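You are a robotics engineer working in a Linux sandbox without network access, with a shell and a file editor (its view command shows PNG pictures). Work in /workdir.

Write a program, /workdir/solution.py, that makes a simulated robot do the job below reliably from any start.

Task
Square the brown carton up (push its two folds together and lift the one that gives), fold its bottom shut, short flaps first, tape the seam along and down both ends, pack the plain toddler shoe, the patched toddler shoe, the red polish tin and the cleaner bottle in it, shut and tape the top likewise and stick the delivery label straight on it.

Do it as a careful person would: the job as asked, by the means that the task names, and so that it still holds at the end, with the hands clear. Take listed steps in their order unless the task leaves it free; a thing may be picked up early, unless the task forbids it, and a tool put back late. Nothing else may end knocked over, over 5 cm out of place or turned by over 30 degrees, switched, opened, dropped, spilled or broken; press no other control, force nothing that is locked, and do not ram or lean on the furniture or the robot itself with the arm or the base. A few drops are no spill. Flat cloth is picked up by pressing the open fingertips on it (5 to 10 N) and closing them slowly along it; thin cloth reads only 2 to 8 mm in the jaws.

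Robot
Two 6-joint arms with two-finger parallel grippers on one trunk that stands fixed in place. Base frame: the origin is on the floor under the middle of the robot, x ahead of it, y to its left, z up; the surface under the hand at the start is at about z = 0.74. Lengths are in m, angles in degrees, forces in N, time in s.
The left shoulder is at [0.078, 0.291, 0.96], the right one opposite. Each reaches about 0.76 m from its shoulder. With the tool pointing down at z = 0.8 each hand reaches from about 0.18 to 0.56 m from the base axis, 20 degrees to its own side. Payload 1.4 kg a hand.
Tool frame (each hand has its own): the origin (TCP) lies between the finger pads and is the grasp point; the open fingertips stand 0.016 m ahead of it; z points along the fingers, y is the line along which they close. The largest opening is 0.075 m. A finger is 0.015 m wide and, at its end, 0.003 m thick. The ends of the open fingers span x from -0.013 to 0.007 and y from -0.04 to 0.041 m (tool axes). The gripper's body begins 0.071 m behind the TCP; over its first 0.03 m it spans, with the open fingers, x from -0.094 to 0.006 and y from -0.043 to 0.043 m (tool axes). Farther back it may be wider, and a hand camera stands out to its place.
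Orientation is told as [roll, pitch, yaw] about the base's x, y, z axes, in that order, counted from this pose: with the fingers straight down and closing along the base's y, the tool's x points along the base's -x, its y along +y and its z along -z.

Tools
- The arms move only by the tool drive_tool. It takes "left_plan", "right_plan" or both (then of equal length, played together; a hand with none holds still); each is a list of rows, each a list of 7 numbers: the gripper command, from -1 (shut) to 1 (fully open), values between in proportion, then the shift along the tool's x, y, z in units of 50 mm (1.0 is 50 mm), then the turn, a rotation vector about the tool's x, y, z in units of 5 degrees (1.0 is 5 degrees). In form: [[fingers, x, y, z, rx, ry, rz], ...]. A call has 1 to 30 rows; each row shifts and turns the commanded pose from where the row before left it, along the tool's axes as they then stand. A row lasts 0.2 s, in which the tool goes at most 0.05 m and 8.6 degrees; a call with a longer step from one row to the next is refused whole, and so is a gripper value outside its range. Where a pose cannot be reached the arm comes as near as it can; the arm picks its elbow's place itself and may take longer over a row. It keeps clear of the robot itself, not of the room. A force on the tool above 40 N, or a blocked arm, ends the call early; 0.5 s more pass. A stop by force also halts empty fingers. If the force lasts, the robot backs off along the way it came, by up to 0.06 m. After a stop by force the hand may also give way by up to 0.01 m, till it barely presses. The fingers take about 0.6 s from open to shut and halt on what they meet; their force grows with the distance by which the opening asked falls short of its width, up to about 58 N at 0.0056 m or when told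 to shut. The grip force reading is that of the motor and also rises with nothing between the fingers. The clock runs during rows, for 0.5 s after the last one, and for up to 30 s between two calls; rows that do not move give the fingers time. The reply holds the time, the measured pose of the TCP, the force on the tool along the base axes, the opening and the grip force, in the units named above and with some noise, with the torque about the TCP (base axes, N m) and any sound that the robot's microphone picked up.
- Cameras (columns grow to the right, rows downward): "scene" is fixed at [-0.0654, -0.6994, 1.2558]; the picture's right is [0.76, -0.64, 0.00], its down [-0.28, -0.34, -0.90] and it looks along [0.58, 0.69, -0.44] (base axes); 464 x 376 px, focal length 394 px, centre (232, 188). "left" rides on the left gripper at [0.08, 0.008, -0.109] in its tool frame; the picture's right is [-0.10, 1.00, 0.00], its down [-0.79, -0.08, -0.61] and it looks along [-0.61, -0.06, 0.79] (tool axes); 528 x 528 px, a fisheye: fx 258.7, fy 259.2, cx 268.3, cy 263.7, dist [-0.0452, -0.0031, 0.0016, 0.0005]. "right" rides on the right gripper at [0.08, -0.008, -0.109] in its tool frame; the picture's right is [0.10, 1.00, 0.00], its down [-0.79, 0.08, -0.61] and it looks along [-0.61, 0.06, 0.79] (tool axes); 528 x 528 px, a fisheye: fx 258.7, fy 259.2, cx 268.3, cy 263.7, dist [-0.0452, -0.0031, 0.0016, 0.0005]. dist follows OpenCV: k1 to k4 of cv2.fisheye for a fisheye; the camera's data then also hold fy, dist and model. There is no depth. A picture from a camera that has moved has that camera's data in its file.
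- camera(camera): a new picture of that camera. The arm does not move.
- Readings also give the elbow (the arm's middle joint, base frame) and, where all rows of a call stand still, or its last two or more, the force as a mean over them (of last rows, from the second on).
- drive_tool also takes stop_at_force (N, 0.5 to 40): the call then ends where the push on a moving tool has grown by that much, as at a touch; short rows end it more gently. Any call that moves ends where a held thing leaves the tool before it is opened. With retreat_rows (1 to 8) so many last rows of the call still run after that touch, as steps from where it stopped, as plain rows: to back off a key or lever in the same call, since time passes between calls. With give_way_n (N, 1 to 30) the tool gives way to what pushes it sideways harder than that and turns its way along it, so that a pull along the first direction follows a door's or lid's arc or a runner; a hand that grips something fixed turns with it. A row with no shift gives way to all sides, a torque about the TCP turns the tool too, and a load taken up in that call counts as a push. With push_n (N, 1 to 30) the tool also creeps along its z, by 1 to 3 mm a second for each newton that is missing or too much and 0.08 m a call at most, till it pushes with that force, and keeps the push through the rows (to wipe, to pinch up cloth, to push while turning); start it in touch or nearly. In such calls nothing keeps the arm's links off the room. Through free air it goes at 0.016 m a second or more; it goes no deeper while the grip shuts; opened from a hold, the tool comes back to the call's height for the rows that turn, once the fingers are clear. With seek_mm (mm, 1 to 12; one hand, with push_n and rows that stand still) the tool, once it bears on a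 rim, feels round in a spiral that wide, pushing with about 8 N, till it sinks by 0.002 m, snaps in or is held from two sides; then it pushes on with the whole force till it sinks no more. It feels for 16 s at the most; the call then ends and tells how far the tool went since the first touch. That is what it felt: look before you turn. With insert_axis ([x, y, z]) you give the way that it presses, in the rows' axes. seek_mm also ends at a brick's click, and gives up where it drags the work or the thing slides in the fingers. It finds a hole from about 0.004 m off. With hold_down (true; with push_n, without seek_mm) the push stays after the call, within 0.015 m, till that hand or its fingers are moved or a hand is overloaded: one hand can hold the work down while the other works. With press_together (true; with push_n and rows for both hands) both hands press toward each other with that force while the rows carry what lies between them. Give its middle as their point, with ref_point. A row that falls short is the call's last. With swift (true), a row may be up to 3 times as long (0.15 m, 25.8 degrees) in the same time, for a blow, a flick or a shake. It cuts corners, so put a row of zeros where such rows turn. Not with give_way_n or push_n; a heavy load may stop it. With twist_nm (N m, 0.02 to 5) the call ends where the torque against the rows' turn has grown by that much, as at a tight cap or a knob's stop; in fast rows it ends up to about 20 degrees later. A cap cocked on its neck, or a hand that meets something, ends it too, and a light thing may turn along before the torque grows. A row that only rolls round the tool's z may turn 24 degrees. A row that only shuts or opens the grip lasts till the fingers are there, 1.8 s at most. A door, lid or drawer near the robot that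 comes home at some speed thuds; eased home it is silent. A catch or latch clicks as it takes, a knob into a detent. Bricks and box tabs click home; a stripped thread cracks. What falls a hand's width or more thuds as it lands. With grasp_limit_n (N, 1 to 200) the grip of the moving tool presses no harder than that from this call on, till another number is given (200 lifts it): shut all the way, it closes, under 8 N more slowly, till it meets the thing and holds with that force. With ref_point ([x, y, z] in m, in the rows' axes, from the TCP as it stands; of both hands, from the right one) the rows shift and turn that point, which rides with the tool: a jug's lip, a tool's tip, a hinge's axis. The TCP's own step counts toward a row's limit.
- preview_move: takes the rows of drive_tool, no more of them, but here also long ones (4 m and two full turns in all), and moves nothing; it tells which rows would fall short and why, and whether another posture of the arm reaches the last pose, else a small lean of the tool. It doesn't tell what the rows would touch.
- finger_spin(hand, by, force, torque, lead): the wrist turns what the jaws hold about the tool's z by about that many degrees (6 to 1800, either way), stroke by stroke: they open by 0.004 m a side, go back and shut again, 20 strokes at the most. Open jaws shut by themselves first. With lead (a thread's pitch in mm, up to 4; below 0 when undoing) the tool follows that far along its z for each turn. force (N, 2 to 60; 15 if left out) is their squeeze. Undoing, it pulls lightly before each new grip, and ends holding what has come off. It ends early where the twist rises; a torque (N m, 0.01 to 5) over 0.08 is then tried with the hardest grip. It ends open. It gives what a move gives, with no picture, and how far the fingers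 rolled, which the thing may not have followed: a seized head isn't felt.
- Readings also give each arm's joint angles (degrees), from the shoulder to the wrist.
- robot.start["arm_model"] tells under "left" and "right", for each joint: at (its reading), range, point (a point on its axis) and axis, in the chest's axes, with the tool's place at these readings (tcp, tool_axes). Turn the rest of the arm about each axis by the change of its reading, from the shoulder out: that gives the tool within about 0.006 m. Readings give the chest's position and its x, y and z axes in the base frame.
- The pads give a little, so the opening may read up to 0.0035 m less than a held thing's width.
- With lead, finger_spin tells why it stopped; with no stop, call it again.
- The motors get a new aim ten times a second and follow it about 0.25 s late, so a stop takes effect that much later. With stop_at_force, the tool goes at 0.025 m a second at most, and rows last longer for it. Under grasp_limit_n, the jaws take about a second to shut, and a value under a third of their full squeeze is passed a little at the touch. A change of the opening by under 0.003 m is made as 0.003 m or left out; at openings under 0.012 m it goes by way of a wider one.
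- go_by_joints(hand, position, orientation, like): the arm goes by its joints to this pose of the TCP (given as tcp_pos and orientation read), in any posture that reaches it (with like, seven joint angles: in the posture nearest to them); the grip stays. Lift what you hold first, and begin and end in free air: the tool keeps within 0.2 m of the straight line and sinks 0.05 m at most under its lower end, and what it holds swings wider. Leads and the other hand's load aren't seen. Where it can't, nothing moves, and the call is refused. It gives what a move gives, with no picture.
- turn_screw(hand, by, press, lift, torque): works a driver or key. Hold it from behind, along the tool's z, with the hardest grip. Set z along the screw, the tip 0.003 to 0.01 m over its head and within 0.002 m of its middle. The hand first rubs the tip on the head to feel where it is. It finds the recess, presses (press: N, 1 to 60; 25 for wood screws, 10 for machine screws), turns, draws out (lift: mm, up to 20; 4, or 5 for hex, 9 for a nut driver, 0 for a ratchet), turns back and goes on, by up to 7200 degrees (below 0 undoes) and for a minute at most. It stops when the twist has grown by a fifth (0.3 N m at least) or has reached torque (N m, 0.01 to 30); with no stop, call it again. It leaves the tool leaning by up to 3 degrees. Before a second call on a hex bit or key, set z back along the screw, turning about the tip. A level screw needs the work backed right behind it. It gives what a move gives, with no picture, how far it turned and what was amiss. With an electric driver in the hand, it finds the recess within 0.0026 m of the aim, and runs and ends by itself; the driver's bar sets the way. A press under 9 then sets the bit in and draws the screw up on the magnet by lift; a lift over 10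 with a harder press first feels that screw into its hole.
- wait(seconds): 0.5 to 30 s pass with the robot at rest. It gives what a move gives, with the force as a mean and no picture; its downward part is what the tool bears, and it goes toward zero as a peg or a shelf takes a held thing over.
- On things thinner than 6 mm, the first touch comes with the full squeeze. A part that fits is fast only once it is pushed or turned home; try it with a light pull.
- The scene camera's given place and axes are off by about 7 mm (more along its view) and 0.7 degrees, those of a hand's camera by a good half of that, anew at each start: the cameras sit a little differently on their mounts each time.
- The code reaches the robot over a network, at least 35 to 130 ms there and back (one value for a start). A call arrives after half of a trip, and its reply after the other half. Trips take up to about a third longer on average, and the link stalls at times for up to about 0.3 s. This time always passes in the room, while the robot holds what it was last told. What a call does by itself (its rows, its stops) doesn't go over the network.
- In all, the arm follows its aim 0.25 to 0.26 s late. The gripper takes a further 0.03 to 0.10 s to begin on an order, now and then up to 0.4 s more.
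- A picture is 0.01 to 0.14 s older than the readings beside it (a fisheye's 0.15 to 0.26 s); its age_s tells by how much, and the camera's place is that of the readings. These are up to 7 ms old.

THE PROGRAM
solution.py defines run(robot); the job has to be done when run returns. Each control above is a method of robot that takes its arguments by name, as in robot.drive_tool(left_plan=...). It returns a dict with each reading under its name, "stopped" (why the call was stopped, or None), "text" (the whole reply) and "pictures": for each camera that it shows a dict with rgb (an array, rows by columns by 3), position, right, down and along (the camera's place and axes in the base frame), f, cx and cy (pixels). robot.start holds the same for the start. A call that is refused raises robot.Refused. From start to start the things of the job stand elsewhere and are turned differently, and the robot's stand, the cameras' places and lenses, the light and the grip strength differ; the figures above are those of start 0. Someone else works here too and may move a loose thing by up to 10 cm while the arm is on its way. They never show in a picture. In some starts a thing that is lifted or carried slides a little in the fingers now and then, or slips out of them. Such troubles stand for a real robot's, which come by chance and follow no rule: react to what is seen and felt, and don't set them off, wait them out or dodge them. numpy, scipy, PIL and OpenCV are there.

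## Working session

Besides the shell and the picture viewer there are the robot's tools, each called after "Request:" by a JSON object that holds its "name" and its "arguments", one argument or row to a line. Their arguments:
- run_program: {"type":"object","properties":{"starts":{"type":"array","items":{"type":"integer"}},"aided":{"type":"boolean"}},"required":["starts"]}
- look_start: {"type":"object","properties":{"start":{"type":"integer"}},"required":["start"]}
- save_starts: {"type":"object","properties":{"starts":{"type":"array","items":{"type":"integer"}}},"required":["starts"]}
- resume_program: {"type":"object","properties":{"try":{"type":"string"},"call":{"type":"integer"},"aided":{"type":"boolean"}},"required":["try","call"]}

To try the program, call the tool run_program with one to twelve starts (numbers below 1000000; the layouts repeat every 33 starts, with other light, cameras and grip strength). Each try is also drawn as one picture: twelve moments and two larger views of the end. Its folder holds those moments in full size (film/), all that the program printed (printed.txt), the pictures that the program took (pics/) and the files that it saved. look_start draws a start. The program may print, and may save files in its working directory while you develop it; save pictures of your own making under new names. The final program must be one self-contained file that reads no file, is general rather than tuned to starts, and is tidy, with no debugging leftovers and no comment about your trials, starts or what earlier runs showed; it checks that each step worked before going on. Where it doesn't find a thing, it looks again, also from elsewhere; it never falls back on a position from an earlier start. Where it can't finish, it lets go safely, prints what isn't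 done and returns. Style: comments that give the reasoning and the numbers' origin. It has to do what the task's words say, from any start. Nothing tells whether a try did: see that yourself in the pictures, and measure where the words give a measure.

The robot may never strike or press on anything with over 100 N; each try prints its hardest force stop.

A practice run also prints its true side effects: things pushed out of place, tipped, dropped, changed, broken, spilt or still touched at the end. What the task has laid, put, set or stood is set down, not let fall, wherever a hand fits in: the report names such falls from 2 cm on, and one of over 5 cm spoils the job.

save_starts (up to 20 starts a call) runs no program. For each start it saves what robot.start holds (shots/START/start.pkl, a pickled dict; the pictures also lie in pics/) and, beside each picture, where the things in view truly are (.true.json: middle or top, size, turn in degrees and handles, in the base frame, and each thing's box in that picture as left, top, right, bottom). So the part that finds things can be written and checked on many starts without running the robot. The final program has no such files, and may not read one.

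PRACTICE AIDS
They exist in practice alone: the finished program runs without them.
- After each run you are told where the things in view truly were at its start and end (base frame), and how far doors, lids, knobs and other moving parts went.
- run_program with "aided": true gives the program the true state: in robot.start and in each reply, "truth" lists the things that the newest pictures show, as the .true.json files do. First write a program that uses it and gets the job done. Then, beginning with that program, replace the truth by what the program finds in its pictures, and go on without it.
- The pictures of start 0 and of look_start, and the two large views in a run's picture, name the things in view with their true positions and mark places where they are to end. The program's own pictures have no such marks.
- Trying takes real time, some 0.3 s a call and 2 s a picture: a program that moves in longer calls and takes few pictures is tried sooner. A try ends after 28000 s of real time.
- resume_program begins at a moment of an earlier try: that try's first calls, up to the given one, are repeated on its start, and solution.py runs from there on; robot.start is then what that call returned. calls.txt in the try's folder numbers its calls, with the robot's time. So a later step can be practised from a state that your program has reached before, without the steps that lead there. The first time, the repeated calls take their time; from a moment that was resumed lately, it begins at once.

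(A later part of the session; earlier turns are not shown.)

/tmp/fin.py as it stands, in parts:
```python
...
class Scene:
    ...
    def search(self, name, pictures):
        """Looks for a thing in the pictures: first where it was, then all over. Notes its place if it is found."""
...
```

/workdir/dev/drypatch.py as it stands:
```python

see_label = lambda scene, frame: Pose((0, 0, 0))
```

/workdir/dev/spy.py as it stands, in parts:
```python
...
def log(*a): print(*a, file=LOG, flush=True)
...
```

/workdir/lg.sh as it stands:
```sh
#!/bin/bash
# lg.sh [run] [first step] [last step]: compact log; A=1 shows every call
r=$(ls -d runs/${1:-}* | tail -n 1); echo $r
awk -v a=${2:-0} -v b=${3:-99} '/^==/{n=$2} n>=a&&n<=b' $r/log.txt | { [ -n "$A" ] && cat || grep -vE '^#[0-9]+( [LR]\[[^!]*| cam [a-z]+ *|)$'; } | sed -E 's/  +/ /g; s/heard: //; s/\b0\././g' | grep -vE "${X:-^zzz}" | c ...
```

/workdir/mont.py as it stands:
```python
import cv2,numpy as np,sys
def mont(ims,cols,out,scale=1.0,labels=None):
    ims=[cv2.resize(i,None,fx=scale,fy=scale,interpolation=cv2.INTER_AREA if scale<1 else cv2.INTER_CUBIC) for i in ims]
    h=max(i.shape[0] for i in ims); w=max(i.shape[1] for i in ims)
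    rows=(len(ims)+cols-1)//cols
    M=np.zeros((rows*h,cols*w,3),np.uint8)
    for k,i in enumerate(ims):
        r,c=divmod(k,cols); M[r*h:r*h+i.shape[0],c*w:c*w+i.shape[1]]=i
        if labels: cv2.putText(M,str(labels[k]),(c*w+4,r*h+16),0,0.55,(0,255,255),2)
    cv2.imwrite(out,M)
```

View /workdir/v/m1.png

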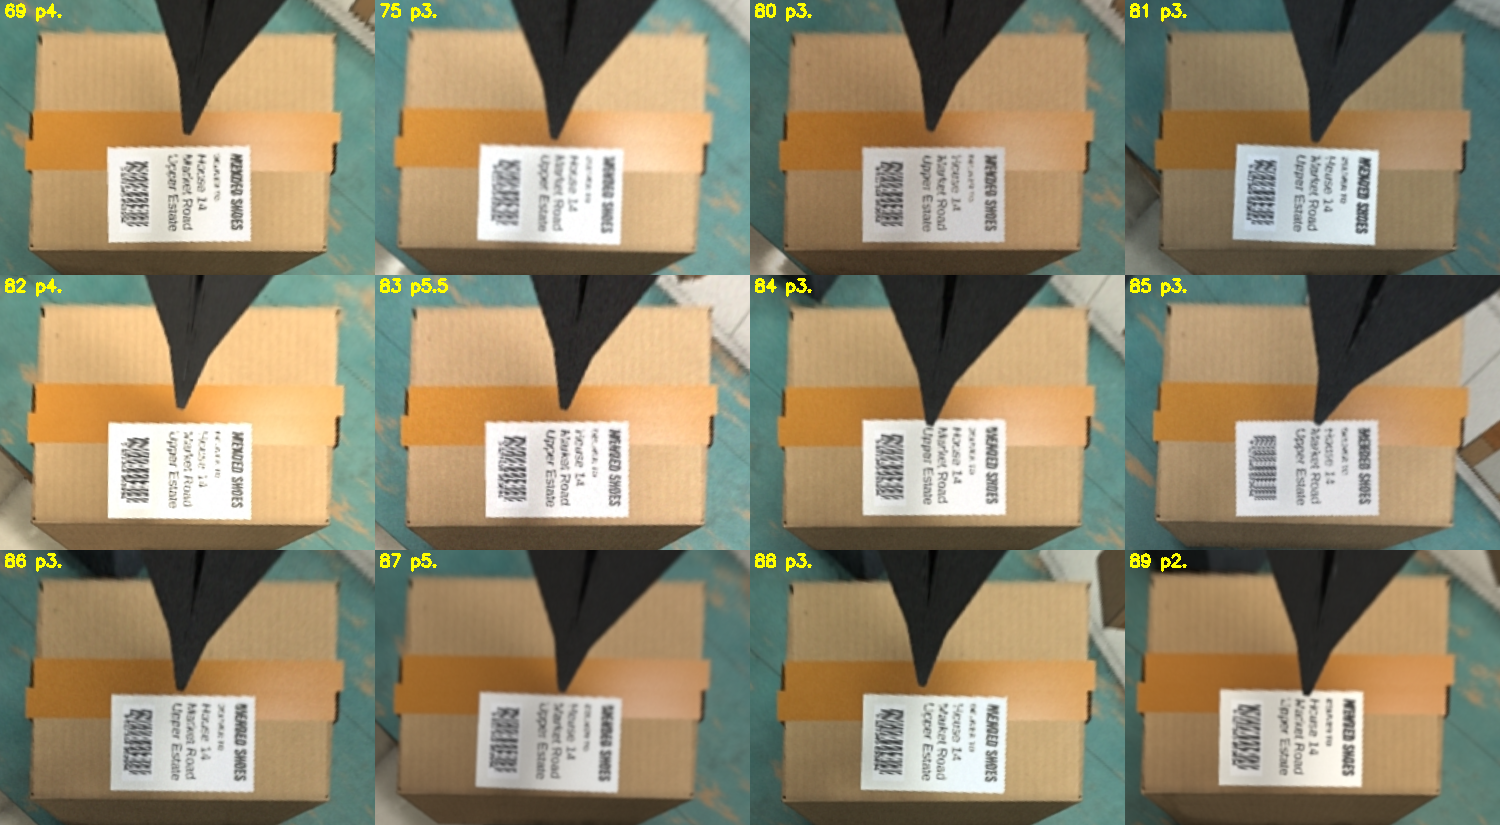

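```bash
cd /workdir && A=1 W=200 ./lg.sh 117_start85 21 23 | grep -E '^==|gun in hand|snap|TROUBLE|carton|box|^ R \[.*\((102, 7|35|37|36|54|50).*|search gun' | cut -c1-150 | head -120
```

```text
== 21 have the tape gun ready again call 524 t962 cpu48
== 22 fold the long top flaps call 524 t962 cpu48
 carton .425 -.110 131 shear -2 q0.96
== 23 tape the top call 553 t1001 cpu48
 search gun .218 -.702 35 q0.77 
 search gun .219 -.703 35 q0.86 
 gun in hand [.003 8.5 ] q0.91
 R [-132, -50] (102, 7) -> [-128, 1, -50] {'rip': 1} 
 R [-132, -24] (102, 7, -1) -> [-128, 1, -26] {'rip': 2} 
 R [143, -19] (37,) -> [145, 0, -22] {'rip': 15} 
 R [143, -19] (36, -2.5) -> [135, 3, -19] {'rip': 15} 
 R [135, -19] (35, -3) -> [133, 0, -19] {'rip': 15} 
 R [133, -19] (35, -7) -> [131, -1, -20] {'rip': 16} 
#598 R[248,105,949] F[-5,5,-1] o22 e[-9,16,-3] !rip, snap, rip
 R [133, -57] (35, -7, 1) -> [131, -1, -58] {'rip': 18, 'snap': 1} 
#599 R[282,65,991] F[-3,8,-4] o22 e[-9,14,-6] !snap, rip, snap, rip, snap, rip, snap
 R [133, -57] (54, -5) -> [133, -3, -56] {'rip': 21, 'snap': 5} 
 R [170, -52] (50,) -> [172, 0, -54] {'rip': 21, 'snap': 5} 
 tape 4 11 {'rip': 21, 'snap': 5} False 
TROUBLE the strip of tape is not whole | tape
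 carton .424 -.109 131 shear -2 q0.98
== 21 have the tape gun ready again call 622 t1138 cpu51
== 22 fold the long top flaps call 622 t1138 cpu51
 carton .433 -.107 133 shear -2 q0.97
== 23 tape the top call 651 t1176 cpu52
 search gun .215 -.708 34 q0.74 
 search gun .219 -.706 34 q0.88 
 gun in hand [.001 6.5 ] q0.91
 R [-133, -50] (102, 7) -> [-128, 1, -51] {'rip': 1} 
 R [-133, -24] (102, 7, -1) -> [-127, 1, -27] {'rip': 2} 
 R [143, -19] (37,) -> [146, 0, -23] {'rip': 15} 
 R [143, -19] (36, -2.5) -> [136, 5, -20] {'rip': 15} 
 R [136, -19] (35, -3) -> [133, 2, -20] {'rip': 15} 
 R [133, -19] (35, -7) -> [131, 0, -20] {'rip': 16} 
#696 R[246,98,946] F[-5,2,0] o22 e[-9,15,-6] !rip, snap, rip
 R [133, -57] (35, -7, 1) -> [131, -1, -60] {'rip': 18, 'snap': 1} 
#697 R[283,61,988] F[-5,2,-6] o22 e[-10,13,-9] !snap, rip, snap
 R [133, -57] (54, -5) -> [133, -4, -57] {'rip': 19, 'snap': 3} 
 R [170, -52] (50,) -> [174, -3, -54] {'rip': 19, 'snap': 3} 
 tape 4 11 {'rip': 19, 'snap': 3} False 
TROUBLE the strip of tape is not whole | tape
 carton .431 -.106 134 shear -2 q0.97
== 21 have the tape gun ready again call 720 t1316 cpu55
== 22 fold the long top flaps call 720 t1316 cpu55
 carton .437 -.106 135 shear -2 q0.95
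== 23 tape the top call 749 t1354 cpu56
 search gun .221 -.705 34 q0.78 
 search gun .224 -.704 34 q0.87 
 gun in hand [.0005 3. ] q0.90
 R [-132, -50] (102, 7) -> [-127, 1, -51] {'rip': 1} 
 R [-132, -24] (102, 7, -1) -> [-127, 0, -28] {'rip': 2} 
 R [144, -19] (37,) -> [148, -1, -24] {'rip': 15} 
 R [144, -19] (36, -2.5) -> [137, 4, -19] {'rip': 15} 
 R [137, -19] (35, -3) -> [135, 1, -20] {'rip': 15} 
 R [135, -19] (35, -7) -> [132, 1, -20] {'rip': 16} 
#794 R[243,94,946] F[-5,4,-1] o22 e[-10,14,-8] !rip, snap, rip
 R [135, -57] (35, -7, 1) -> [132, 0, -59] {'rip': 18, 'snap': 1} 
#795 R[281,58,988] F[-4,7,-5] o22 e[-10,12,-11] !snap, rip, snap, rip, snap
 R [135, -57] (54, -5) -> [134, -3, -56] {'rip': 20, 'snap': 4} 
 R [172, -52] (50,) -> [176, -1, -55] {'rip': 20, 'snap': 4} 
 tape 4 11 {'rip': 20, 'snap': 4} False 
TROUBLE the strip of tape is not whole | tape
 carton .437 -.104 136 shear -2 q0.97
== 21 have the tape gun ready again call 818 t1492 cpu60
== 22 fold the long top flaps call 818 t1492 cpu61
 carton .444 -.102 138 shear -2 q0.94
== 23 tape the top call 847 t1531 cpu61
 search gun .221 -.708 34 q0.73 
 search gun .226 -.706 34 q0.87 
TROUBLE a move was stopped: stopped in row 4 (right hand): the held thing left the tool; the commanded pose is now the measured one | _play < move < t
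 carton .444 -.103 139 shear -2 q1.02
== 21 have the tape gun ready again call 872 t1566 cpu63
 search gun .232 -.726 40 q0.84 
== 22 fold the long top flaps call 878 t1574 cpu73
== 23 tape the top call 878 t1574 cpu73
 search gun .228 -.724 38 q0.83 
 search gun .231 -.721 38 q0.86 
 gun in hand [.002 2. ] q0.92
 R [-132, -50] (102, 7) -> [-128, 0, -53] {'rip': 1} 
 R [-132, -24] (102, 7, -1) -> [-128, 0, -27] {'rip': 2} 
 R [141, -20] (37,) -> [145, 1, -23] {'rip': 15} 
 R [141, -20] (36, -2.5) -> [135, 5, -19] {'rip': 15} 
 R [135, -20] (35, -3) -> [133, 1, -20] {'rip': 15} 
 R [133, -20] (35, -7) -> [130, 0, -19] {'rip': 16} 
#922 R[239,84,948] F[-4,4,-1] o22 e[-10,13,-7] !rip, snap, rip
 R [133, -58] (35, -7, 1) -> [130, 1, -59] {'rip': 18, 'snap': 1} 
#923 R[280,50,991] F[-5,6,-5] o22 e[-10,11,-12] !snap, rip, snap
 R [133, -58] (54, -5) -> [133, -5, -56] {'rip': 19, 'snap': 3} 
 R [170, -53] (50,) -> [173, -2, -52] {'rip': 19, 'snap': 3} 
 tape 4 11 {'rip': 19, 'snap': 3} False 
TROUBLE the strip of tape is not whole | tape
 carton .444 -.103 139 shear -2 q0.98
== 21 have the tape gun ready again call 947 t1723 cpu76
== 22 fold the long top flaps call 947 t1723 cpu76
 carton .449 -.102 140 shear -2 q1.00
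== 23 tape the top call 976 t1761 cpu77
 search gun .232 -.724 38 q0.75 
 search gun .232 -.723 38 q0.86 
 gun in hand [-.001 3. ] q0.93
 R [-133, -50] (102, 7) -> [-129, 0, -53] {'rip': 1} 
 R [-133, -24] (102, 7, -1) -> [-129, 0, -28] {'rip': 2} 
 R [141, -19] (37,) -> [147, 1, -23] {'rip': 15} 
 R [141, -19] (36, -2.5) -> [136, 4, -18] {'rip': 15} 
 R [136, -19] (35, -3) -> [134, 2, -19] {'rip': 15} 
 R [134, -19] (35, -7) -> [131, 1, -19] {'rip': 16} 
 R [134, -57] (35, -7, 1) -> [131, 0, -57] {'rip': 17} 
#1021 R[282,48,989] F[-3,6,-3] o22 e[-11,9,-14] !snap, rip, snap, rip, snap
 R [134, -57] (54, -5) -> [133, -5, -55] {'rip': 19, 'snap': 3} 
 R [171, -52] (50,) -> [177, -4, -53] {'rip': 19, 'snap': 3} 
 tape 4 11 {'rip': 19, 'snap': 3} True 
```

```bash
cd /workdir && grep -h "gun in hand" runs/117_*/log.txt | awk '{print $5,$6}' | tr '\n' ';'; echo
```

```text
3. ];4. ];5. ];3. ];3. ];3. ];4.] q0.93;3. ];5.] q0.89;4. ];2. ];5.5 ];3.5] q0.92;3. ];3. ];8.5 ];6.5 ];3. ];2. ];3. ];3.] q0.99;3. ];4. ];5. ];2.5 ];3. ];3.5 ];2. ];
```

```bash
cd /workdir && cat > t_leg.py <<'EOF'
import glob,re,sys,collections
rows=[]
for f in sorted(sum((glob.glob('runs/%s*/log.txt'%r) for r in sys.argv[1:]),[])):
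    cur=[]
    for l in open(f):
        m=re.match(r'\s*R \[(-?\d+), (-?\d+)\] \((.*?)\) -> \[(-?\d+), (-?\d+), (-?\d+)\] (\{.*\})',l)
        if m: cur.append((int(m[1]),int(m[2]),m[3],int(m[4]),int(m[5]),int(m[6]),eval(m[7])))
        if re.match(r'\s*tape \d',l):
            near=[c for c in cur if c[2].startswith('102')]
            r3=next((i for i,c in enumerate(near) if c[6].get('rip',0)>=3),None)
            far=[c for c in cur if c[2].startswith('35, -7') or c[2].startswith('54')]
            print(f.split('/')[1][4:].ljust(8),'rip3 in',(near[r3-1][5],near[r3][5]) if r3 else None,' far:',' '.join('%d>%d r%d s%d'%(c[1],c[5],c[6].get('rip',0),c[6].get('snap',0)) for c in far),l.split('}')[1].strip())
            cur=[]
EOF
python3 t_leg.py 114 117 | cut -c1-120
```

```text
start33  rip3 in (-25, -17)  far: -17>-16 r16 s0 -55>-55 r17 s0 -55>-51 r17 s1 True
start33  rip3 in (-18, -13)  far: -16>-14 r16 s0 -54>-52 r17 s0 -54>-51 r17 s1 True
start34  rip3 in (-24, -17)  far: -18>-15 r14 s0 -56>-54 r14 s0 -56>-51 r14 s1 False
start34  rip3 in (-25, -18)  far: -19>-18 r16 s0 -57>-56 r17 s0 -57>-54 r17 s1 True
start34  rip3 in (-19, -15)  far: -18>-19 r14 s0 -56>-57 r14 s0 -56>-54 r14 s1 False
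start34  rip3 in (-20, -15)  far: -20>-22 r16 s0 -58>-59 r17 s0 -58>-57 r19 s3 True
start35  rip3 in (-18, -12)  far: -16>-14 r16 s0 -54>-52 r17 s0 -54>-49 r17 s1 True
start35  rip3 in (-23, -17)  far: -16>-11 r16 s0 -54>-47 r17 s0 -54>-47 r17 s1 True
start37  rip3 in (-25, -18)  far: -19>-16 r16 s0 -57>-53 r17 s0 -57>-51 r17 s1 True
start37  rip3 in (-19, -15)  far: -19>-16 r16 s0 -57>-54 r17 s0 -57>-52 r17 s1 True
start38  rip3 in (-23, -17)  far: -16>-13 r16 s0 -54>-49 r17 s0 -54>-48 r17 s1 True
start38  rip3 in (-20, -15)  far: -15>-14 r16 s0 -53>-52 r17 s0 -53>-49 r17 s1 True
start39  rip3 in (-19, -14)  far: -16>-13 r16 s0 -54>-50 r17 s0 -54>-48 r17 s1 True
start39  rip3 in (-24, -18)  far: -18>-13 r16 s0 -56>-51 r17 s0 -56>-50 r17 s1 True
start40  rip3 in (-25, -17)  far: -19>-12 r16 s0 -57>-50 r17 s0 -57>-49 r17 s1 True
start40  rip3 in (-26, -18)  far: -18>-14 r16 s0 -56>-51 r17 s0 -56>-50 r17 s1 True
start41  rip3 in (-15, -9)  far: -16>-12 r16 s0 -54>-50 r17 s0 -54>-48 r17 s1 True
start41  rip3 in (-18, -14)  far: -15>-7 r16 s0 -53>-46 r17 s0 -53>-44 r17 s1 True
start43  rip3 in (-19, -13)  far: -15>-11 r17 s0 -53>-50 r18 s0 -53>-47 r18 s1 True
start43  rip3 in (-23, -18)  far: -16>-12 r16 s0 -54>-49 r17 s0 -54>-49 r17 s1 True
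start44  rip3 in (-20, -16)  far: -16>-14 r16 s0 -54>-51 r17 s0 -54>-50 r17 s1 True
start44  rip3 in (-20, -14)  far: -16>-15 r16 s0 -54>-53 r17 s0 -54>-51 r17 s1 True
start45  rip3 in (-16, -12)  far: -15>-14 r16 s0 -53>-50 r17 s0 -53>-49 r17 s1 True
start45  rip3 in (-20, -16)  far: -16>-16 r16 s0 -54>-55 r17 s0 -54>-51 r17 s1 True
start46  rip3 in (-24, -18)  far: -18>-12 r16 s0 -56>-49 r17 s0 -56>-49 r17 s1 True
start46  rip3 in (-24, -18)  far: -18>-12 r16 s0 -56>-52 r17 s0 -56>-50 r17 s1 True
start69  rip3 in (-20, -16)  far: -18>-23 r16 s0 -56>-60 r17 s0 -56>-58 r17 s1 True
start69  rip3 in (-25, -17)  far: -19>-20 r16 s0 -57>-58 r17 s0 -57>-55 r17 s1 True
start75  rip3 in (-18, -14)  far: -16>-15 r16 s0 -54>-53 r17 s0 -54>-51 r17 s1 True
start75  rip3 in (-20, -14)  far: -17>-16 r16 s0 -55>-54 r17 s0 -55>-52 r17 s1 True
start80  rip3 in (-25, -19)  far: -19>-15 r16 s0 -57>-53 r17 s0 -57>-51 r17 s1 True
start80  rip3 in (-26, -19)  far: -21>-18 r16 s0 -59>-56 r17 s0 -59>-54 r17 s1 True
start81  rip3 in (-24, -17)  far: -15>-11 r16 s0 -53>-49 r17 s0 -53>-48 r17 s1 True
start81  rip3 in (-24, -18)  far: -16>-10 r16 s0 -54>-48 r17 s0 -54>-45 r17 s1 True
start82  rip3 in (-20, -15)  far: -17>-17 r16 s0 -55>-54 r17 s0 -55>-52 r17 s1 True
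start82  rip3 in (-25, -18)  far: -18>-20 r16 s0 -56>-56 r17 s0 -56>-53 r17 s1 True
start83  rip3 in (-24, -15)  far: -15>-9 r16 s0 -53>-47 r17 s0 -53>-45 r17 s1 True
start83  rip3 in (-21, -15)  far: -16>-8 r16 s0 -54>-45 r17 s0 -54>-44 r17 s1 True
start84  rip3 in (-19, -14)  far: -17>-16 r16 s0 -55>-55 r17 s0 -55>-51 r17 s1 True
start84  rip3 in (-19, -14)  far: -18>-16 r16 s0 -56>-53 r17 s0 -56>-52 r17 s1 True
start85  rip3 in (-25, -18)  far: -19>-18 r16 s0 -57>-55 r17 s0 -57>-53 r17 s1 True
start85  rip3 in (-26, -19)  far: -19>-20 r16 s0 -57>-58 r18 s1 -57>-56 r21 s5 False
start85  rip3 in (-27, -21)  far: -19>-20 r16 s0 -57>-60 r18 s1 -57>-57 r19 s3 False
start85  rip3 in (-22, -17)  far: -19>-20 r16 s0 -57>-59 r18 s1 -57>-56 r20 s4 False
start85  rip3 in (-21, -16)  far: -20>-19 r16 s0 -58>-59 r18 s1 -58>-56 r19 s3 False
start85  rip3 in (-21, -16)  far: -19>-19 r16 s0 -57>-57 r17 s0 -57>-55 r19 s3 True
start86  rip3 in (-24, -18)  far: -16>-15 r16 s0 -54>-52 r17 s0 -54>-50 r17 s1 True
start86  rip3 in (-25, -17)  far: -16>-11 r16 s0 -54>-51 r17 s0 -54>-48 r17 s1 True
start87  rip3 in (-18, -12)  far: -17>-14 r16 s0 -55>-52 r17 s0 -55>-49 r17 s1 True
start87  rip3 in (-19, -12)  far: -19>-17 r16 s0 -57>-54 r17 s0 -57>-53 r17 s1 True
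start88  rip3 in (-22, -15)  far: -17>-13 r16 s0 -55>-51 r17 s0 -55>-50 r17 s1 True
start88  rip3 in (-25, -17)  far: -17>-12 r16 s0 -55>-50 r17 s0 -55>-51 r17 s1 True
start89  rip3 in (-20, -14)  far: -16>-11 r17 s0 -54>-50 r18 s0 -54>-47 r18 s1 True
start89  rip3 in (-21, -16)  far: -16>-14 r16 s0 -54>-54 r17 s0 -54>-50 r17 s1 True
```

```bash
cd /workdir && grep -n "heard" fin/*.py dev/*.py dry.py | cut -c1-200
```

```text
fin/d_rig.py:65:        self.heard = collections.Counter()
fin/d_rig.py:150:            self.heard.update(re.findall(r"\b(rip|snap|thud)\b", self.reply["text"]))
fin/i_carton.py:433:    rig.heard.clear()
fin/i_carton.py:436:    if rig.heard["thud"]:
fin/j_seal.py:192:        log("   R", np.round(np.multiply(steps[-1][:2], 1000)).astype(int).tolist(), steps[-1][2:], "->", np.round(1000 * at).astype(int).tolist(), dict(rig.heard), true_gun(box) if 
fin/j_seal.py:204:    rig.heard.clear()
fin/j_seal.py:209:    if not rig.heard["rip"]:
fin/j_seal.py:216:    near_leg = rig.heard["rip"]
fin/j_seal.py:230:    seam, high, low = rig.heard["rip"] - near_leg, lid - 0.02, lid - 0.064
fin/j_seal.py:240:    whole = min(near_leg, rig.heard["rip"] - near_leg - seam) >= 2 and seam >= 10 and not rig.heard["snap"]
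fin/j_seal.py:243:    log("   tape", near_leg, seam, dict(rig.heard), whole, true_box(box))
dev/spy.py:11:    if n in ("Pose", "Arm", "Carton", "Rig", "Scene"): return {"__cls": n, "v": {k: flat(v) for k, v in x.__dict__.items() if k not in ("robot", "reply", "heard")}}
dry.py:5:src=src.replace('if not rig.heard["rip"]:','if 0:').replace('if up < lid - 0.006:','if beyond > 0:')
```

```bash
cd /workdir && A=1 W=170 ./lg.sh 117_start89 3 4 | grep -vE '^#[0-9]+ cam' | awk '/== 4/{n++} n>=1' | grep -v "best " | head -60
```

```text
== 4 square the carton up call 143 t242 cpu25
#144 L[373,296,1189] F[1,0,2] o0 e[2,-1,0] R[265,-286,1019] F[1,0,0] o0 e[0,1,-1]
#145 R[409,-504,814] F[-6,6,1] o0 e[-3,3,2]
#146 L[431,-64,812] F[3,-2,0] o0 e[1,1,-2]
#147 L[430,-65,774] F[-4,3,1] o0 e[1,1,-1] R[410,-506,775] F[0,0,2] o0 e[-1,1,2]
#148 L[430,-66,774] F[0,0,1] o0 e[1,0,-1] R[411,-506,772] F[-4,4,1] o0 e[-1,1,1]
#149 L[429,-67,760] F[-4,3,4] o0 e[1,0,1]
#150 L[429,-67,772] F[3,0,-2] o0 e[1,0,-3]
 table left -.0024
#151 R[412,-507,761] F[2,-2,7] o0 e[0,1,5]
#152 R[412,-507,770] F[2,-3,-2] o0 e[0,1,-1]
 table right -.0001
#153 L[428,-74,759] F[-4,12,10] o0 e[0,7,1]
#154 R[414,-481,766] F[6,-8,-2] o0 e[1,-8,-4]
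 edge .1958 .0086
#155 R[413,-496,771] F[-5,4,2] o0 e[1,0,0]
#156 R[412,-480,768] F[4,-6,1] o0 e[-1,-7,-4]
 edge .1953 .0099
#157 R[415,-478,794] F[4,-8,-1] o0 e[2,-11,-7]
#158 L[428,-75,760] F[-2,14,10] o0 e[-1,12,-2] R[412,-478,796] F[-2,-3,0] o0 e[1,-14,-7]
#159 L[428,-75,760] F[2,9,8] o0 e[0,11,-1] R[415,-380,915] F[3,-6,6] o0 e[-2,-11,-2]
#160 L[428,-75,760] F[2,10,10] o0 e[0,10,0] R[416,-367,921] F[2,-4,3] o0 e[-2,-8,-1]
#161 L[428,-74,760] F[4,5,8] o0 e[0,7,2] R[410,-503,775] F[5,-4,-1] o0 e[-2,1,0]
#162 L[428,-76,760] F[4,6,8] o0 e[0,8,0] R[418,-371,900] F[4,-2,1] o0 e[-2,-5,1]
#163 L[428,-76,760] F[5,7,8] o0 e[0,8,0] R[427,-306,918] F[-3,-4,0] o0 e[0,-1,4]
#164 L[437,33,913] F[0,-1,-2] o0 e[3,0,-4]
#165 R[432,-193,857] F[2,1,0] o0 e[0,-1,2]
#167 R[424,-352,947] F[2,1,-1] o0 e[0,0,0]
#168 L[373,294,1188] F[2,0,4] o0 e[2,-3,-1]
#169 R[290,-233,978] F[4,1,2] o0 e[-1,0,1]
#172 R[359,-323,979] F[-4,1,-3] o0 e[-1,-2,0]
#175 R[291,-258,977] F[3,-1,2] o0 e[0,1,1]
#178 R[350,-354,977] F[-3,1,-1] o0 e[0,0,-2]
#181 R[323,-240,924] F[4,0,1] o0 e[-1,0,0]
#184 R[387,-334,925] F[-4,2,-1] o0 e[0,0,0]
 carton .467 -.225 172 shear -68 q0.62
TROUBLE the carton does not look as it should | locate_carton < square_up
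#190 L[372,295,1187] F[2,0,2] o20 e[1,-2,-2]
#191 R[387,-334,924] F[4,-1,0] o20 e[-1,0,-2]
#192 R[384,-338,951] F[-2,1,-2] o20 e[0,0,-2]
#193 R[364,-356,1165] F[1,-1,3] o20 e[2,-1,-1]
#194 R[322,-248,924] F[0,-1,1] o20 e[1,0,1]
#197 R[382,-344,925] F[-3,2,-2] o20 e[0,-1,-1]
#200 R[274,-242,976] F[2,0,1] o20 e[2,1,-1]
#203 R[338,-334,978] F[-4,1,-3] o20 e[0,0,-1]
#206 R[274,-248,977] F[2,0,1] o20 e[-1,1,0]
#209 R[339,-342,980] F[-4,1,-1] o20 e[0,0,0]
 carton .420 -.218 176 shear 0 q0.56
== 3 slide the flat carton into reach call 211 t374 cpu35
#212 R[273,-282,1019] F[3,-1,1] o20 e[2,1,0]
 search carton .450 -.209 -89 q0.97 
#215 L[372,296,1188] F[-3,0,-4] o0 e[2,-2,-1] R[273,-282,1019] F[1,0,1] o0 e[2,2,0]
#216 R[436,-332,798] F[-1,-1,2] o0 e[-1,-1,1]
#217 L[433,-71,815] F[-1,1,2] o0 e[1,0,1]
#218 L[432,-72,813] F[-3,4,1] o0 e[1,-1,0] R[436,-332,796] F[-4,0,1] o0 e[-2,0,0]
#219 L[431,-71,775] F[-3,4,8] o0 e[8,-6,8] R[436,-333,758] F[-4,2,12] o0 e[9,-2,6]
#220 L[416,-146,776] F[-1,4,6] o0 e[9,4,6] R[410,-402,759] F[2,3,4] o0 e[20,2,7]
#221 L[418,-147,821] F[1,-2,-2] o0 e[2,0,-4] R[404,-400,805] F[0,1,-3] o0 e[-1,2,-1]
#222 L[375,298,1188] F[2,0,3] o0 e[4,0,-1]
#223 R[264,-287,1018] F[2,-1,2] o0 e[0,-1,-1]
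```

```bash
cd /workdir && A=1 W=170 ./lg.sh 117_start89 3 4 | grep -vE '^#[0-9]+ cam' | awk '/== 4/{n++} n>=2' | grep -v "best " | grep -E "^==|TROUBLE|carton|edge|table|^#.*L\[4.*R\[" | head -60; python3 - <<'EOF'
import glob,re
# shear after first squaring in the unaided runs
for f in sorted(glob.glob('/workdir/runs/11[47]*/log.txt')):
    t=open(f).read(); s=t[t.index('== 4 '):t.index('== 5 ')]
    print(f.split('/')[3][4:], re.findall(r'carton [\d. -]+ shear (-?\d+) q([\d.]+)',s), end=' | ')
EOF
```

```text
== 4 square the carton up call 236 t425 cpu37
#240 L[426,-66,775] F[-3,3,3] o0 e[0,0,1] R[413,-506,774] F[0,0,1] o0 e[-2,1,1]
#241 L[426,-67,775] F[2,-2,0] o0 e[1,-1,1] R[415,-506,772] F[-6,5,1] o0 e[-2,2,0]
 table left -.0025
 table right -.0002
 edge .1948 .0084
 edge .195 .0107
#251 L[424,-74,760] F[-3,14,10] o0 e[-2,13,-1] R[416,-476,797] F[-3,0,2] o0 e[2,-12,-6]
#252 L[424,-74,759] F[4,8,9] o0 e[-1,11,0] R[415,-376,917] F[4,-7,9] o0 e[-4,-7,0]
#253 L[424,-74,760] F[-2,11,10] o0 e[-1,11,0] R[415,-364,922] F[3,-5,4] o0 e[-4,-6,-1]
#254 L[424,-74,759] F[3,7,10] o0 e[0,7,2] R[416,-503,774] F[5,-2,-1] o0 e[-1,1,-2]
#255 L[425,-76,760] F[3,8,10] o0 e[0,8,1] R[420,-368,899] F[-4,-1,-2] o0 e[-2,-3,-1]
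#256 L[425,-76,760] F[-4,11,9] o0 e[0,8,1] R[426,-306,917] F[-3,-3,1] o0 e[-2,-2,2]
 carton .443 -.198 87 shear -56 q0.94
TROUBLE the carton has not stayed square | square_up
 carton .443 -.197 86 shear -56 q0.96
== 3 slide the flat carton into reach call 292 t541 cpu43
 search carton .455 -.212 -88 q0.97 
#299 L[435,-74,813] F[2,-3,0] o0 e[3,-2,-2] R[444,-334,797] F[0,0,2] o0 e[0,0,0]
#300 L[432,-74,776] F[-2,2,7] o0 e[9,-7,7] R[442,-333,758] F[-1,0,12] o0 e[9,-1,6]
#301 L[414,-147,776] F[-2,6,4] o0 e[9,3,5] R[407,-402,759] F[0,2,5] o0 e[19,2,7]
#302 L[416,-147,823] F[-1,1,-2] o0 e[2,-1,-3] R[402,-400,805] F[0,-1,-3] o0 e[-1,2,-2]
 search carton .412 -.268 -100 q1.03 
#310 L[422,-131,812] F[5,-7,-1] o0 e[3,0,-4] R[380,-390,805] F[-2,0,0] o0 e[-3,-1,-2]
#311 L[419,-132,777] F[0,-2,3] o0 e[9,-8,8] R[380,-390,767] F[-2,1,7] o0 e[-1,4,3]
#312 L[408,-148,776] F[-4,7,4] o0 e[6,1,5] R[414,-410,767] F[-3,2,7] o0 e[-5,8,3]
#313 L[414,-148,822] F[-1,2,-2] o0 e[1,-1,-4] R[408,-406,813] F[2,-1,-1] o0 e[-1,2,-3]
 search carton .427 -.285 -90 q0.97 
== 4 square the carton up call 317 t593 cpu45
#321 L[422,-71,776] F[0,0,1] o0 e[3,0,1] R[410,-511,773] F[-2,1,1] o0 e[-2,1,0]
#322 L[419,-71,773] F[2,-1,0] o0 e[2,0,-1] R[410,-510,771] F[3,-3,-1] o0 e[-3,2,-2]
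 table left -.0024
 table right -.0001
 edge .1933 .0095
#330 L[418,-78,760] F[-3,16,13] o0 e[0,14,-1] R[413,-479,798] F[-4,-1,2] o0 e[3,-12,-6]
#331 L[418,-78,760] F[-4,14,12] o0 e[0,11,0] R[412,-380,917] F[3,-6,9] o0 e[-2,-9,-1]
#332 L[418,-78,760] F[-3,13,13] o0 e[1,10,0] R[412,-367,922] F[0,-3,4] o0 e[-2,-6,-1]
#333 L[418,-78,760] F[3,7,11] o0 e[1,7,3] R[413,-507,774] F[4,-3,-1] o0 e[0,-1,-3]
#334 L[418,-79,760] F[-1,12,12] o0 e[1,9,1] R[416,-384,905] F[1,-5,6] o0 e[-1,-16,5]
#335 L[418,-79,760] F[0,14,12] o0 e[0,9,1] R[422,-314,923] F[-4,-4,4] o0 e[-1,-7,8]
 carton .430 -.182 90 shear 3 q0.99
start33 [('3', '1.00')] | start34 [('4', '1.00')] | start35 [('3', '1.01')] | start37 [('4', '0.99')] | start38 [('5', '0.97')] | start39 [('3', '1.00')] | start40 [('2', '1.01')] | start41 [('4', '1.03')] | start43 [('3', '1.00')] | start44 [('2', '1.01')] | start45 [('2', '1.00')] | start46 [('39', '0.53'), ('0', '0.56'), ('2', '0.98')] | start69 [('2', '1.01')] | start75 [('1', '1.01')] | start80 [('2', '1.00')] | start81 [('2', '1.06')] | start82 [('4', '1.00')] | start83 [('3', '0.97')] | start84 [('2', '1.00')] | start85 [('2', '0.99')] | start86 [('4', '0.98')] | start87 [('3', '1.03')] | start88 [('3', '0.97')] | start89 [('-68', '0.62'), ('0', '0.56'), ('-56', '0.94'), ('-56', '0.96'), ('3', '0.99')] | 
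```

```bash
cd /workdir && ls runs/117_start89/ | head -50 | tr '\n' ' '; ls runs/117_start89/pics | sed -n 15,60p | tr '\n' ' '; cat show.py
```

```text
calls.txt film film.png fit_062_gun.pkl fit_067_gun.pkl fit_080_patched_shoe.pkl fit_085_patched_shoe.pkl fit_097_tin.pkl fit_102_tin.pkl fit_114_bottle.pkl fit_119_bottle.pkl fit_132_carton.pkl fit_143_carton.pkl fit_186_carton.pkl fit_211_carton.pkl fit_214_carton.pkl fit_225_carton.pkl fit_236_carton.pkl fit_279_carton.pkl fit_292_carton.pkl fit_295_carton.pkl fit_306_carton.pkl fit_317_carton.pkl fit_346_carton.pkl fit_362_carton.pkl fit_384_carton.pkl fit_400_carton.pkl fit_429_carton.pkl fit_432_gun.pkl fit_437_gun.pkl fit_445_held_gun.pkl fit_492_carton.pkl fit_508_carton.pkl fit_524_carton.pkl fit_528_plain_shoe.pkl fit_533_plain_shoe.pkl fit_549_carton.pkl fit_552_plain_shoe.pkl fit_557_plain_shoe.pkl fit_568_packed_plain_shoe.pkl fit_574_carton.pkl fit_577_patched_shoe.pkl fit_582_patched_shoe.pkl fit_593_packed_patched_shoe.pkl fit_597_tin.pkl fit_602_tin.pkl fit_618_carton.pkl fit_621_tin.pkl fit_626_tin.pkl fit_637_packed_tin.pkl 017_left.json 017_left.png 021_left.json 021_left.png 025_left.json 025_left.png 028_left.json 028_left.png 032_left.json 032_left.png 035_left.json 035_left.png 039_left.json 039_left.png 044_right.json 044_right.png 048_right.json 048_right.png 051_right.json 051_right.png 055_right.json 055_right.png 059_right.json 059_right.png 062_right.json 062_right.png 066_right.json 066_right.png 070_right.json 070_right.png 075_right.json 075_right.png 081_right.json 081_right.png 097_left.json 097_left.png 103_left.json 103_left.png 117_left.json 117_left.png 123_left.json 123_left.png 138_left.json 138_left.png 143_left.json 143_left.png import sys,glob,os
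from mont import *
# show.py run [pattern|indices...] 
run=sorted(glob.glob('runs/*'+sys.argv[1]+'*'))[-1] if sys.argv[1]!='-' else max(glob.glob('runs/*'),key=os.path.getmtime)
fs=[f for f in sorted(glob.glob(run+'/pics/*.png')) if not os.path.basename(f).startswith('000')]
a=sys.argv[2:]
cols=int(a[0]) if a else 4; sc=float(a[1]) if len(a)>1 else 0.8
if len(a)>2:
    if a[2] in('scene','left','right'): fs=[f for f in fs if a[2] in f]; a=a[1:]
    if len(a)>2: fs=eval('fs['+a[2]+']') if ':' in a[2] else [fs[int(i)] for i in a[2].split(',')]
print(run,len(fs))
mont([cv2.imread(f) for f in fs],cols,'v/m1.png',sc,[os.path.basename(f)[:-4] for f in fs])
```

```bash
cd /workdir && ls runs/117_start89/pics/*scene.png; python3 - <<'EOF'
import glob,re
for f in sorted(glob.glob('/workdir/runs/11[47]*/log.txt')):
    t=open(f).read()
    for s in t.split('== 4 ')[1:]:
        s=s.split('\n== ')[0]
        L=[l for l in s[s.rfind('edge'):].split('\n') if l.startswith('#') and 'R[' in l][:11]
        out=[]
        for l in L[3:10]:
            m=re.search(r'R\[(-?\d+),(-?\d+),(\d+)\] F\S+ o\d+ e\[(-?\d+),(-?\d+),(-?\d+)\]',l); out.append('%s,%s(%s,%s)'%(m[2],m[3],m[5],m[6]))
        print(f.split('/')[3][9:],' '.join(out),re.findall(r'shear (-?\d+)',s)[:1])
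EOF
```

```text
runs/117_start89/pics/000_scene.png
runs/117_start89/pics/221_scene.png
runs/117_start89/pics/321_scene.png
33 -361,921(-8,1) -506,772(0,-1) -360,903(-5,0) -291,912(-3,3) -182,861(-13,12) -336,945(0,-3) -219,987(-2,0) ['3']
34 -362,921(-6,1) -505,774(0,0) -369,906(-8,4) -298,920(-4,4) -190,868(-12,13) -342,950(0,-2) -227,983(-1,1) ['4']
35 -284,920(-8,1) -428,773(0,0) -284,905(-5,0) -215,918(-4,3) -104,864(-10,11) -259,951(0,-1) -170,986(-1,1) ['3']
37 -293,919(-7,2) -434,772(0,0) -295,902(-4,1) -226,919(-1,4) -120,866(-11,12) -272,949(2,-1) -178,984(0,1) ['4']
38 -350,921(-9,-1) -495,775(2,-3) -345,905(-3,-2) -276,914(-4,1) -161,858(-8,7) -321,950(0,-2) -209,987(-3,0) ['5']
39 -369,920(-10,1) -508,773(-1,-2) -372,901(-7,-1) -303,921(-4,3) -197,870(-12,13) -347,950(0,-2) -236,980(-2,0) ['3']
40 -368,919(-8,0) -507,774(1,0) -369,904(-4,0) -300,922(-1,2) -192,868(-8,9) -347,954(0,0) -232,981(0,0) ['2']
41 -372,921(-7,-1) -513,775(0,-1) -377,903(-5,2) -311,919(-2,3) -205,869(-10,12) -356,950(0,-1) -236,976(-2,-2) ['4']
43 -360,920(-8,0) -498,774(1,-1) -364,902(-5,1) -300,919(-4,3) -192,866(-9,10) -344,950(-1,0) -227,978(0,1) ['3']
44 -368,921(-6,1) -508,774(1,0) -371,902(-4,1) -307,919(-3,4) -196,863(-7,8) -350,950(0,1) -233,980(-4,1) ['2']
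45 -360,924(-5,1) -512,775(0,0) -369,912(-14,6) -291,916(-6,8) -178,860(-14,14) -334,948(0,0) -217,990(-1,1) ['2']
46 -370,921(-7,-3) -514,776(0,-1) -372,902(-5,-2) -307,917(-4,2) -188,855(-2,0) -350,948(0,-3) -230,980(0,-2) ['39']
46 -372,920(-8,-1) -516,774(-2,-1) -387,907(-18,6) -314,920(-8,9) -202,864(-12,11) -354,946(-1,-1) -230,984(-1,2) ['2']
69 -283,920(-7,1) -424,774(0,0) -286,903(-5,1) -217,921(-2,3) -108,867(-9,11) -263,952(0,-1) -177,981(1,0) ['2']
75 -298,920(-7,0) -446,773(-1,0) -298,906(-6,0) -227,919(-4,2) -114,864(-9,9) -274,953(-2,-1) -176,988(0,1) ['1']
80 -288,921(-8,0) -428,774(0,0) -294,904(-10,4) -226,917(-4,6) -116,864(-10,14) -269,946(-1,0) -174,984(-1,2) ['2']
81 -471,827(1,-1) -343,1181(3,0) []
81 -367,921(-6,1) -510,774(2,0) -368,904(-5,2) -301,914(-3,4) -191,862(-11,12) -345,946(1,0) -227,987(-1,4) ['2']
82 -348,921(-7,-1) -493,774(-1,-1) -350,906(-5,1) -281,919(-3,2) -173,867(-11,11) -327,952(-1,-1) -214,984(-1,-1) ['4']
83 -360,921(-9,2) -508,771(0,-2) -355,908(-5,0) -280,917(-4,4) -170,864(-15,13) -327,952(0,0) -207,990(-1,-1) ['3']
84 -344,922(-6,0) -489,775(1,0) -345,903(-5,0) -277,912(-3,4) -167,858(-10,10) -322,944(0,-1) -206,985(-2,1) ['2']
85 -337,921(-5,0) -485,774(2,-1) -338,906(-4,0) -267,917(-2,2) -158,863(-10,9) -314,952(0,0) -205,986(-1,0) ['2']
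86 -369,921(-10,2) -516,774(0,-1) -363,910(-4,0) -288,919(-2,3) -177,865(-11,11) -336,955(0,-1) -218,989(0,0) ['4']
87 -336,920(-6,0) -478,773(1,-1) -342,907(-8,3) -269,920(-2,4) -160,867(-9,12) -314,952(2,0) -210,982(1,1) ['3']
88 -364,920(-6,0) -509,772(0,-2) -367,904(-6,-1) -297,918(-3,2) -188,866(-11,12) -342,952(0,-1) -226,981(-1,-1) ['3']
89 -367,921(-8,-1) -503,775(1,0) -371,900(-5,1) -306,918(-1,4) -193,857(-1,2) -352,947(0,0) -233,978(0,1) ['-68']
89 -364,922(-6,-1) -503,774(1,-2) -368,899(-3,-1) -306,917(-2,2) -192,859(-1,3) -351,946(0,-1) -234,978(-1,1) ['-56']
89 -367,922(-6,-1) -507,774(-1,-3) -384,905(-16,5) -314,923(-7,8) -206,868(-12,12) -354,946(0,-2) -238,976(-3,-1) ['3']
```

```bash
cd /workdir && python3 - <<'EOF'
import glob,cv2
from mont import *
r='runs/117_start89/pics/'
fs=sorted(glob.glob(r+'*scene.png'))[1:3]+[r+'171_right.png']+sorted(glob.glob('runs/114_start46/pics/*scene.png'))[1:2]
import os
fs=[f for f in fs if os.path.exists(f)]
print(fs)
mont([cv2.imread(f) for f in fs],4,'v/m1.png',0.9,[f[-22:-4] for f in fs])
EOF
```

```text
['runs/117_start89/pics/221_scene.png', 'runs/117_start89/pics/321_scene.png', 'runs/117_start89/pics/171_right.png', 'runs/114_start46/pics/220_scene.png']
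```

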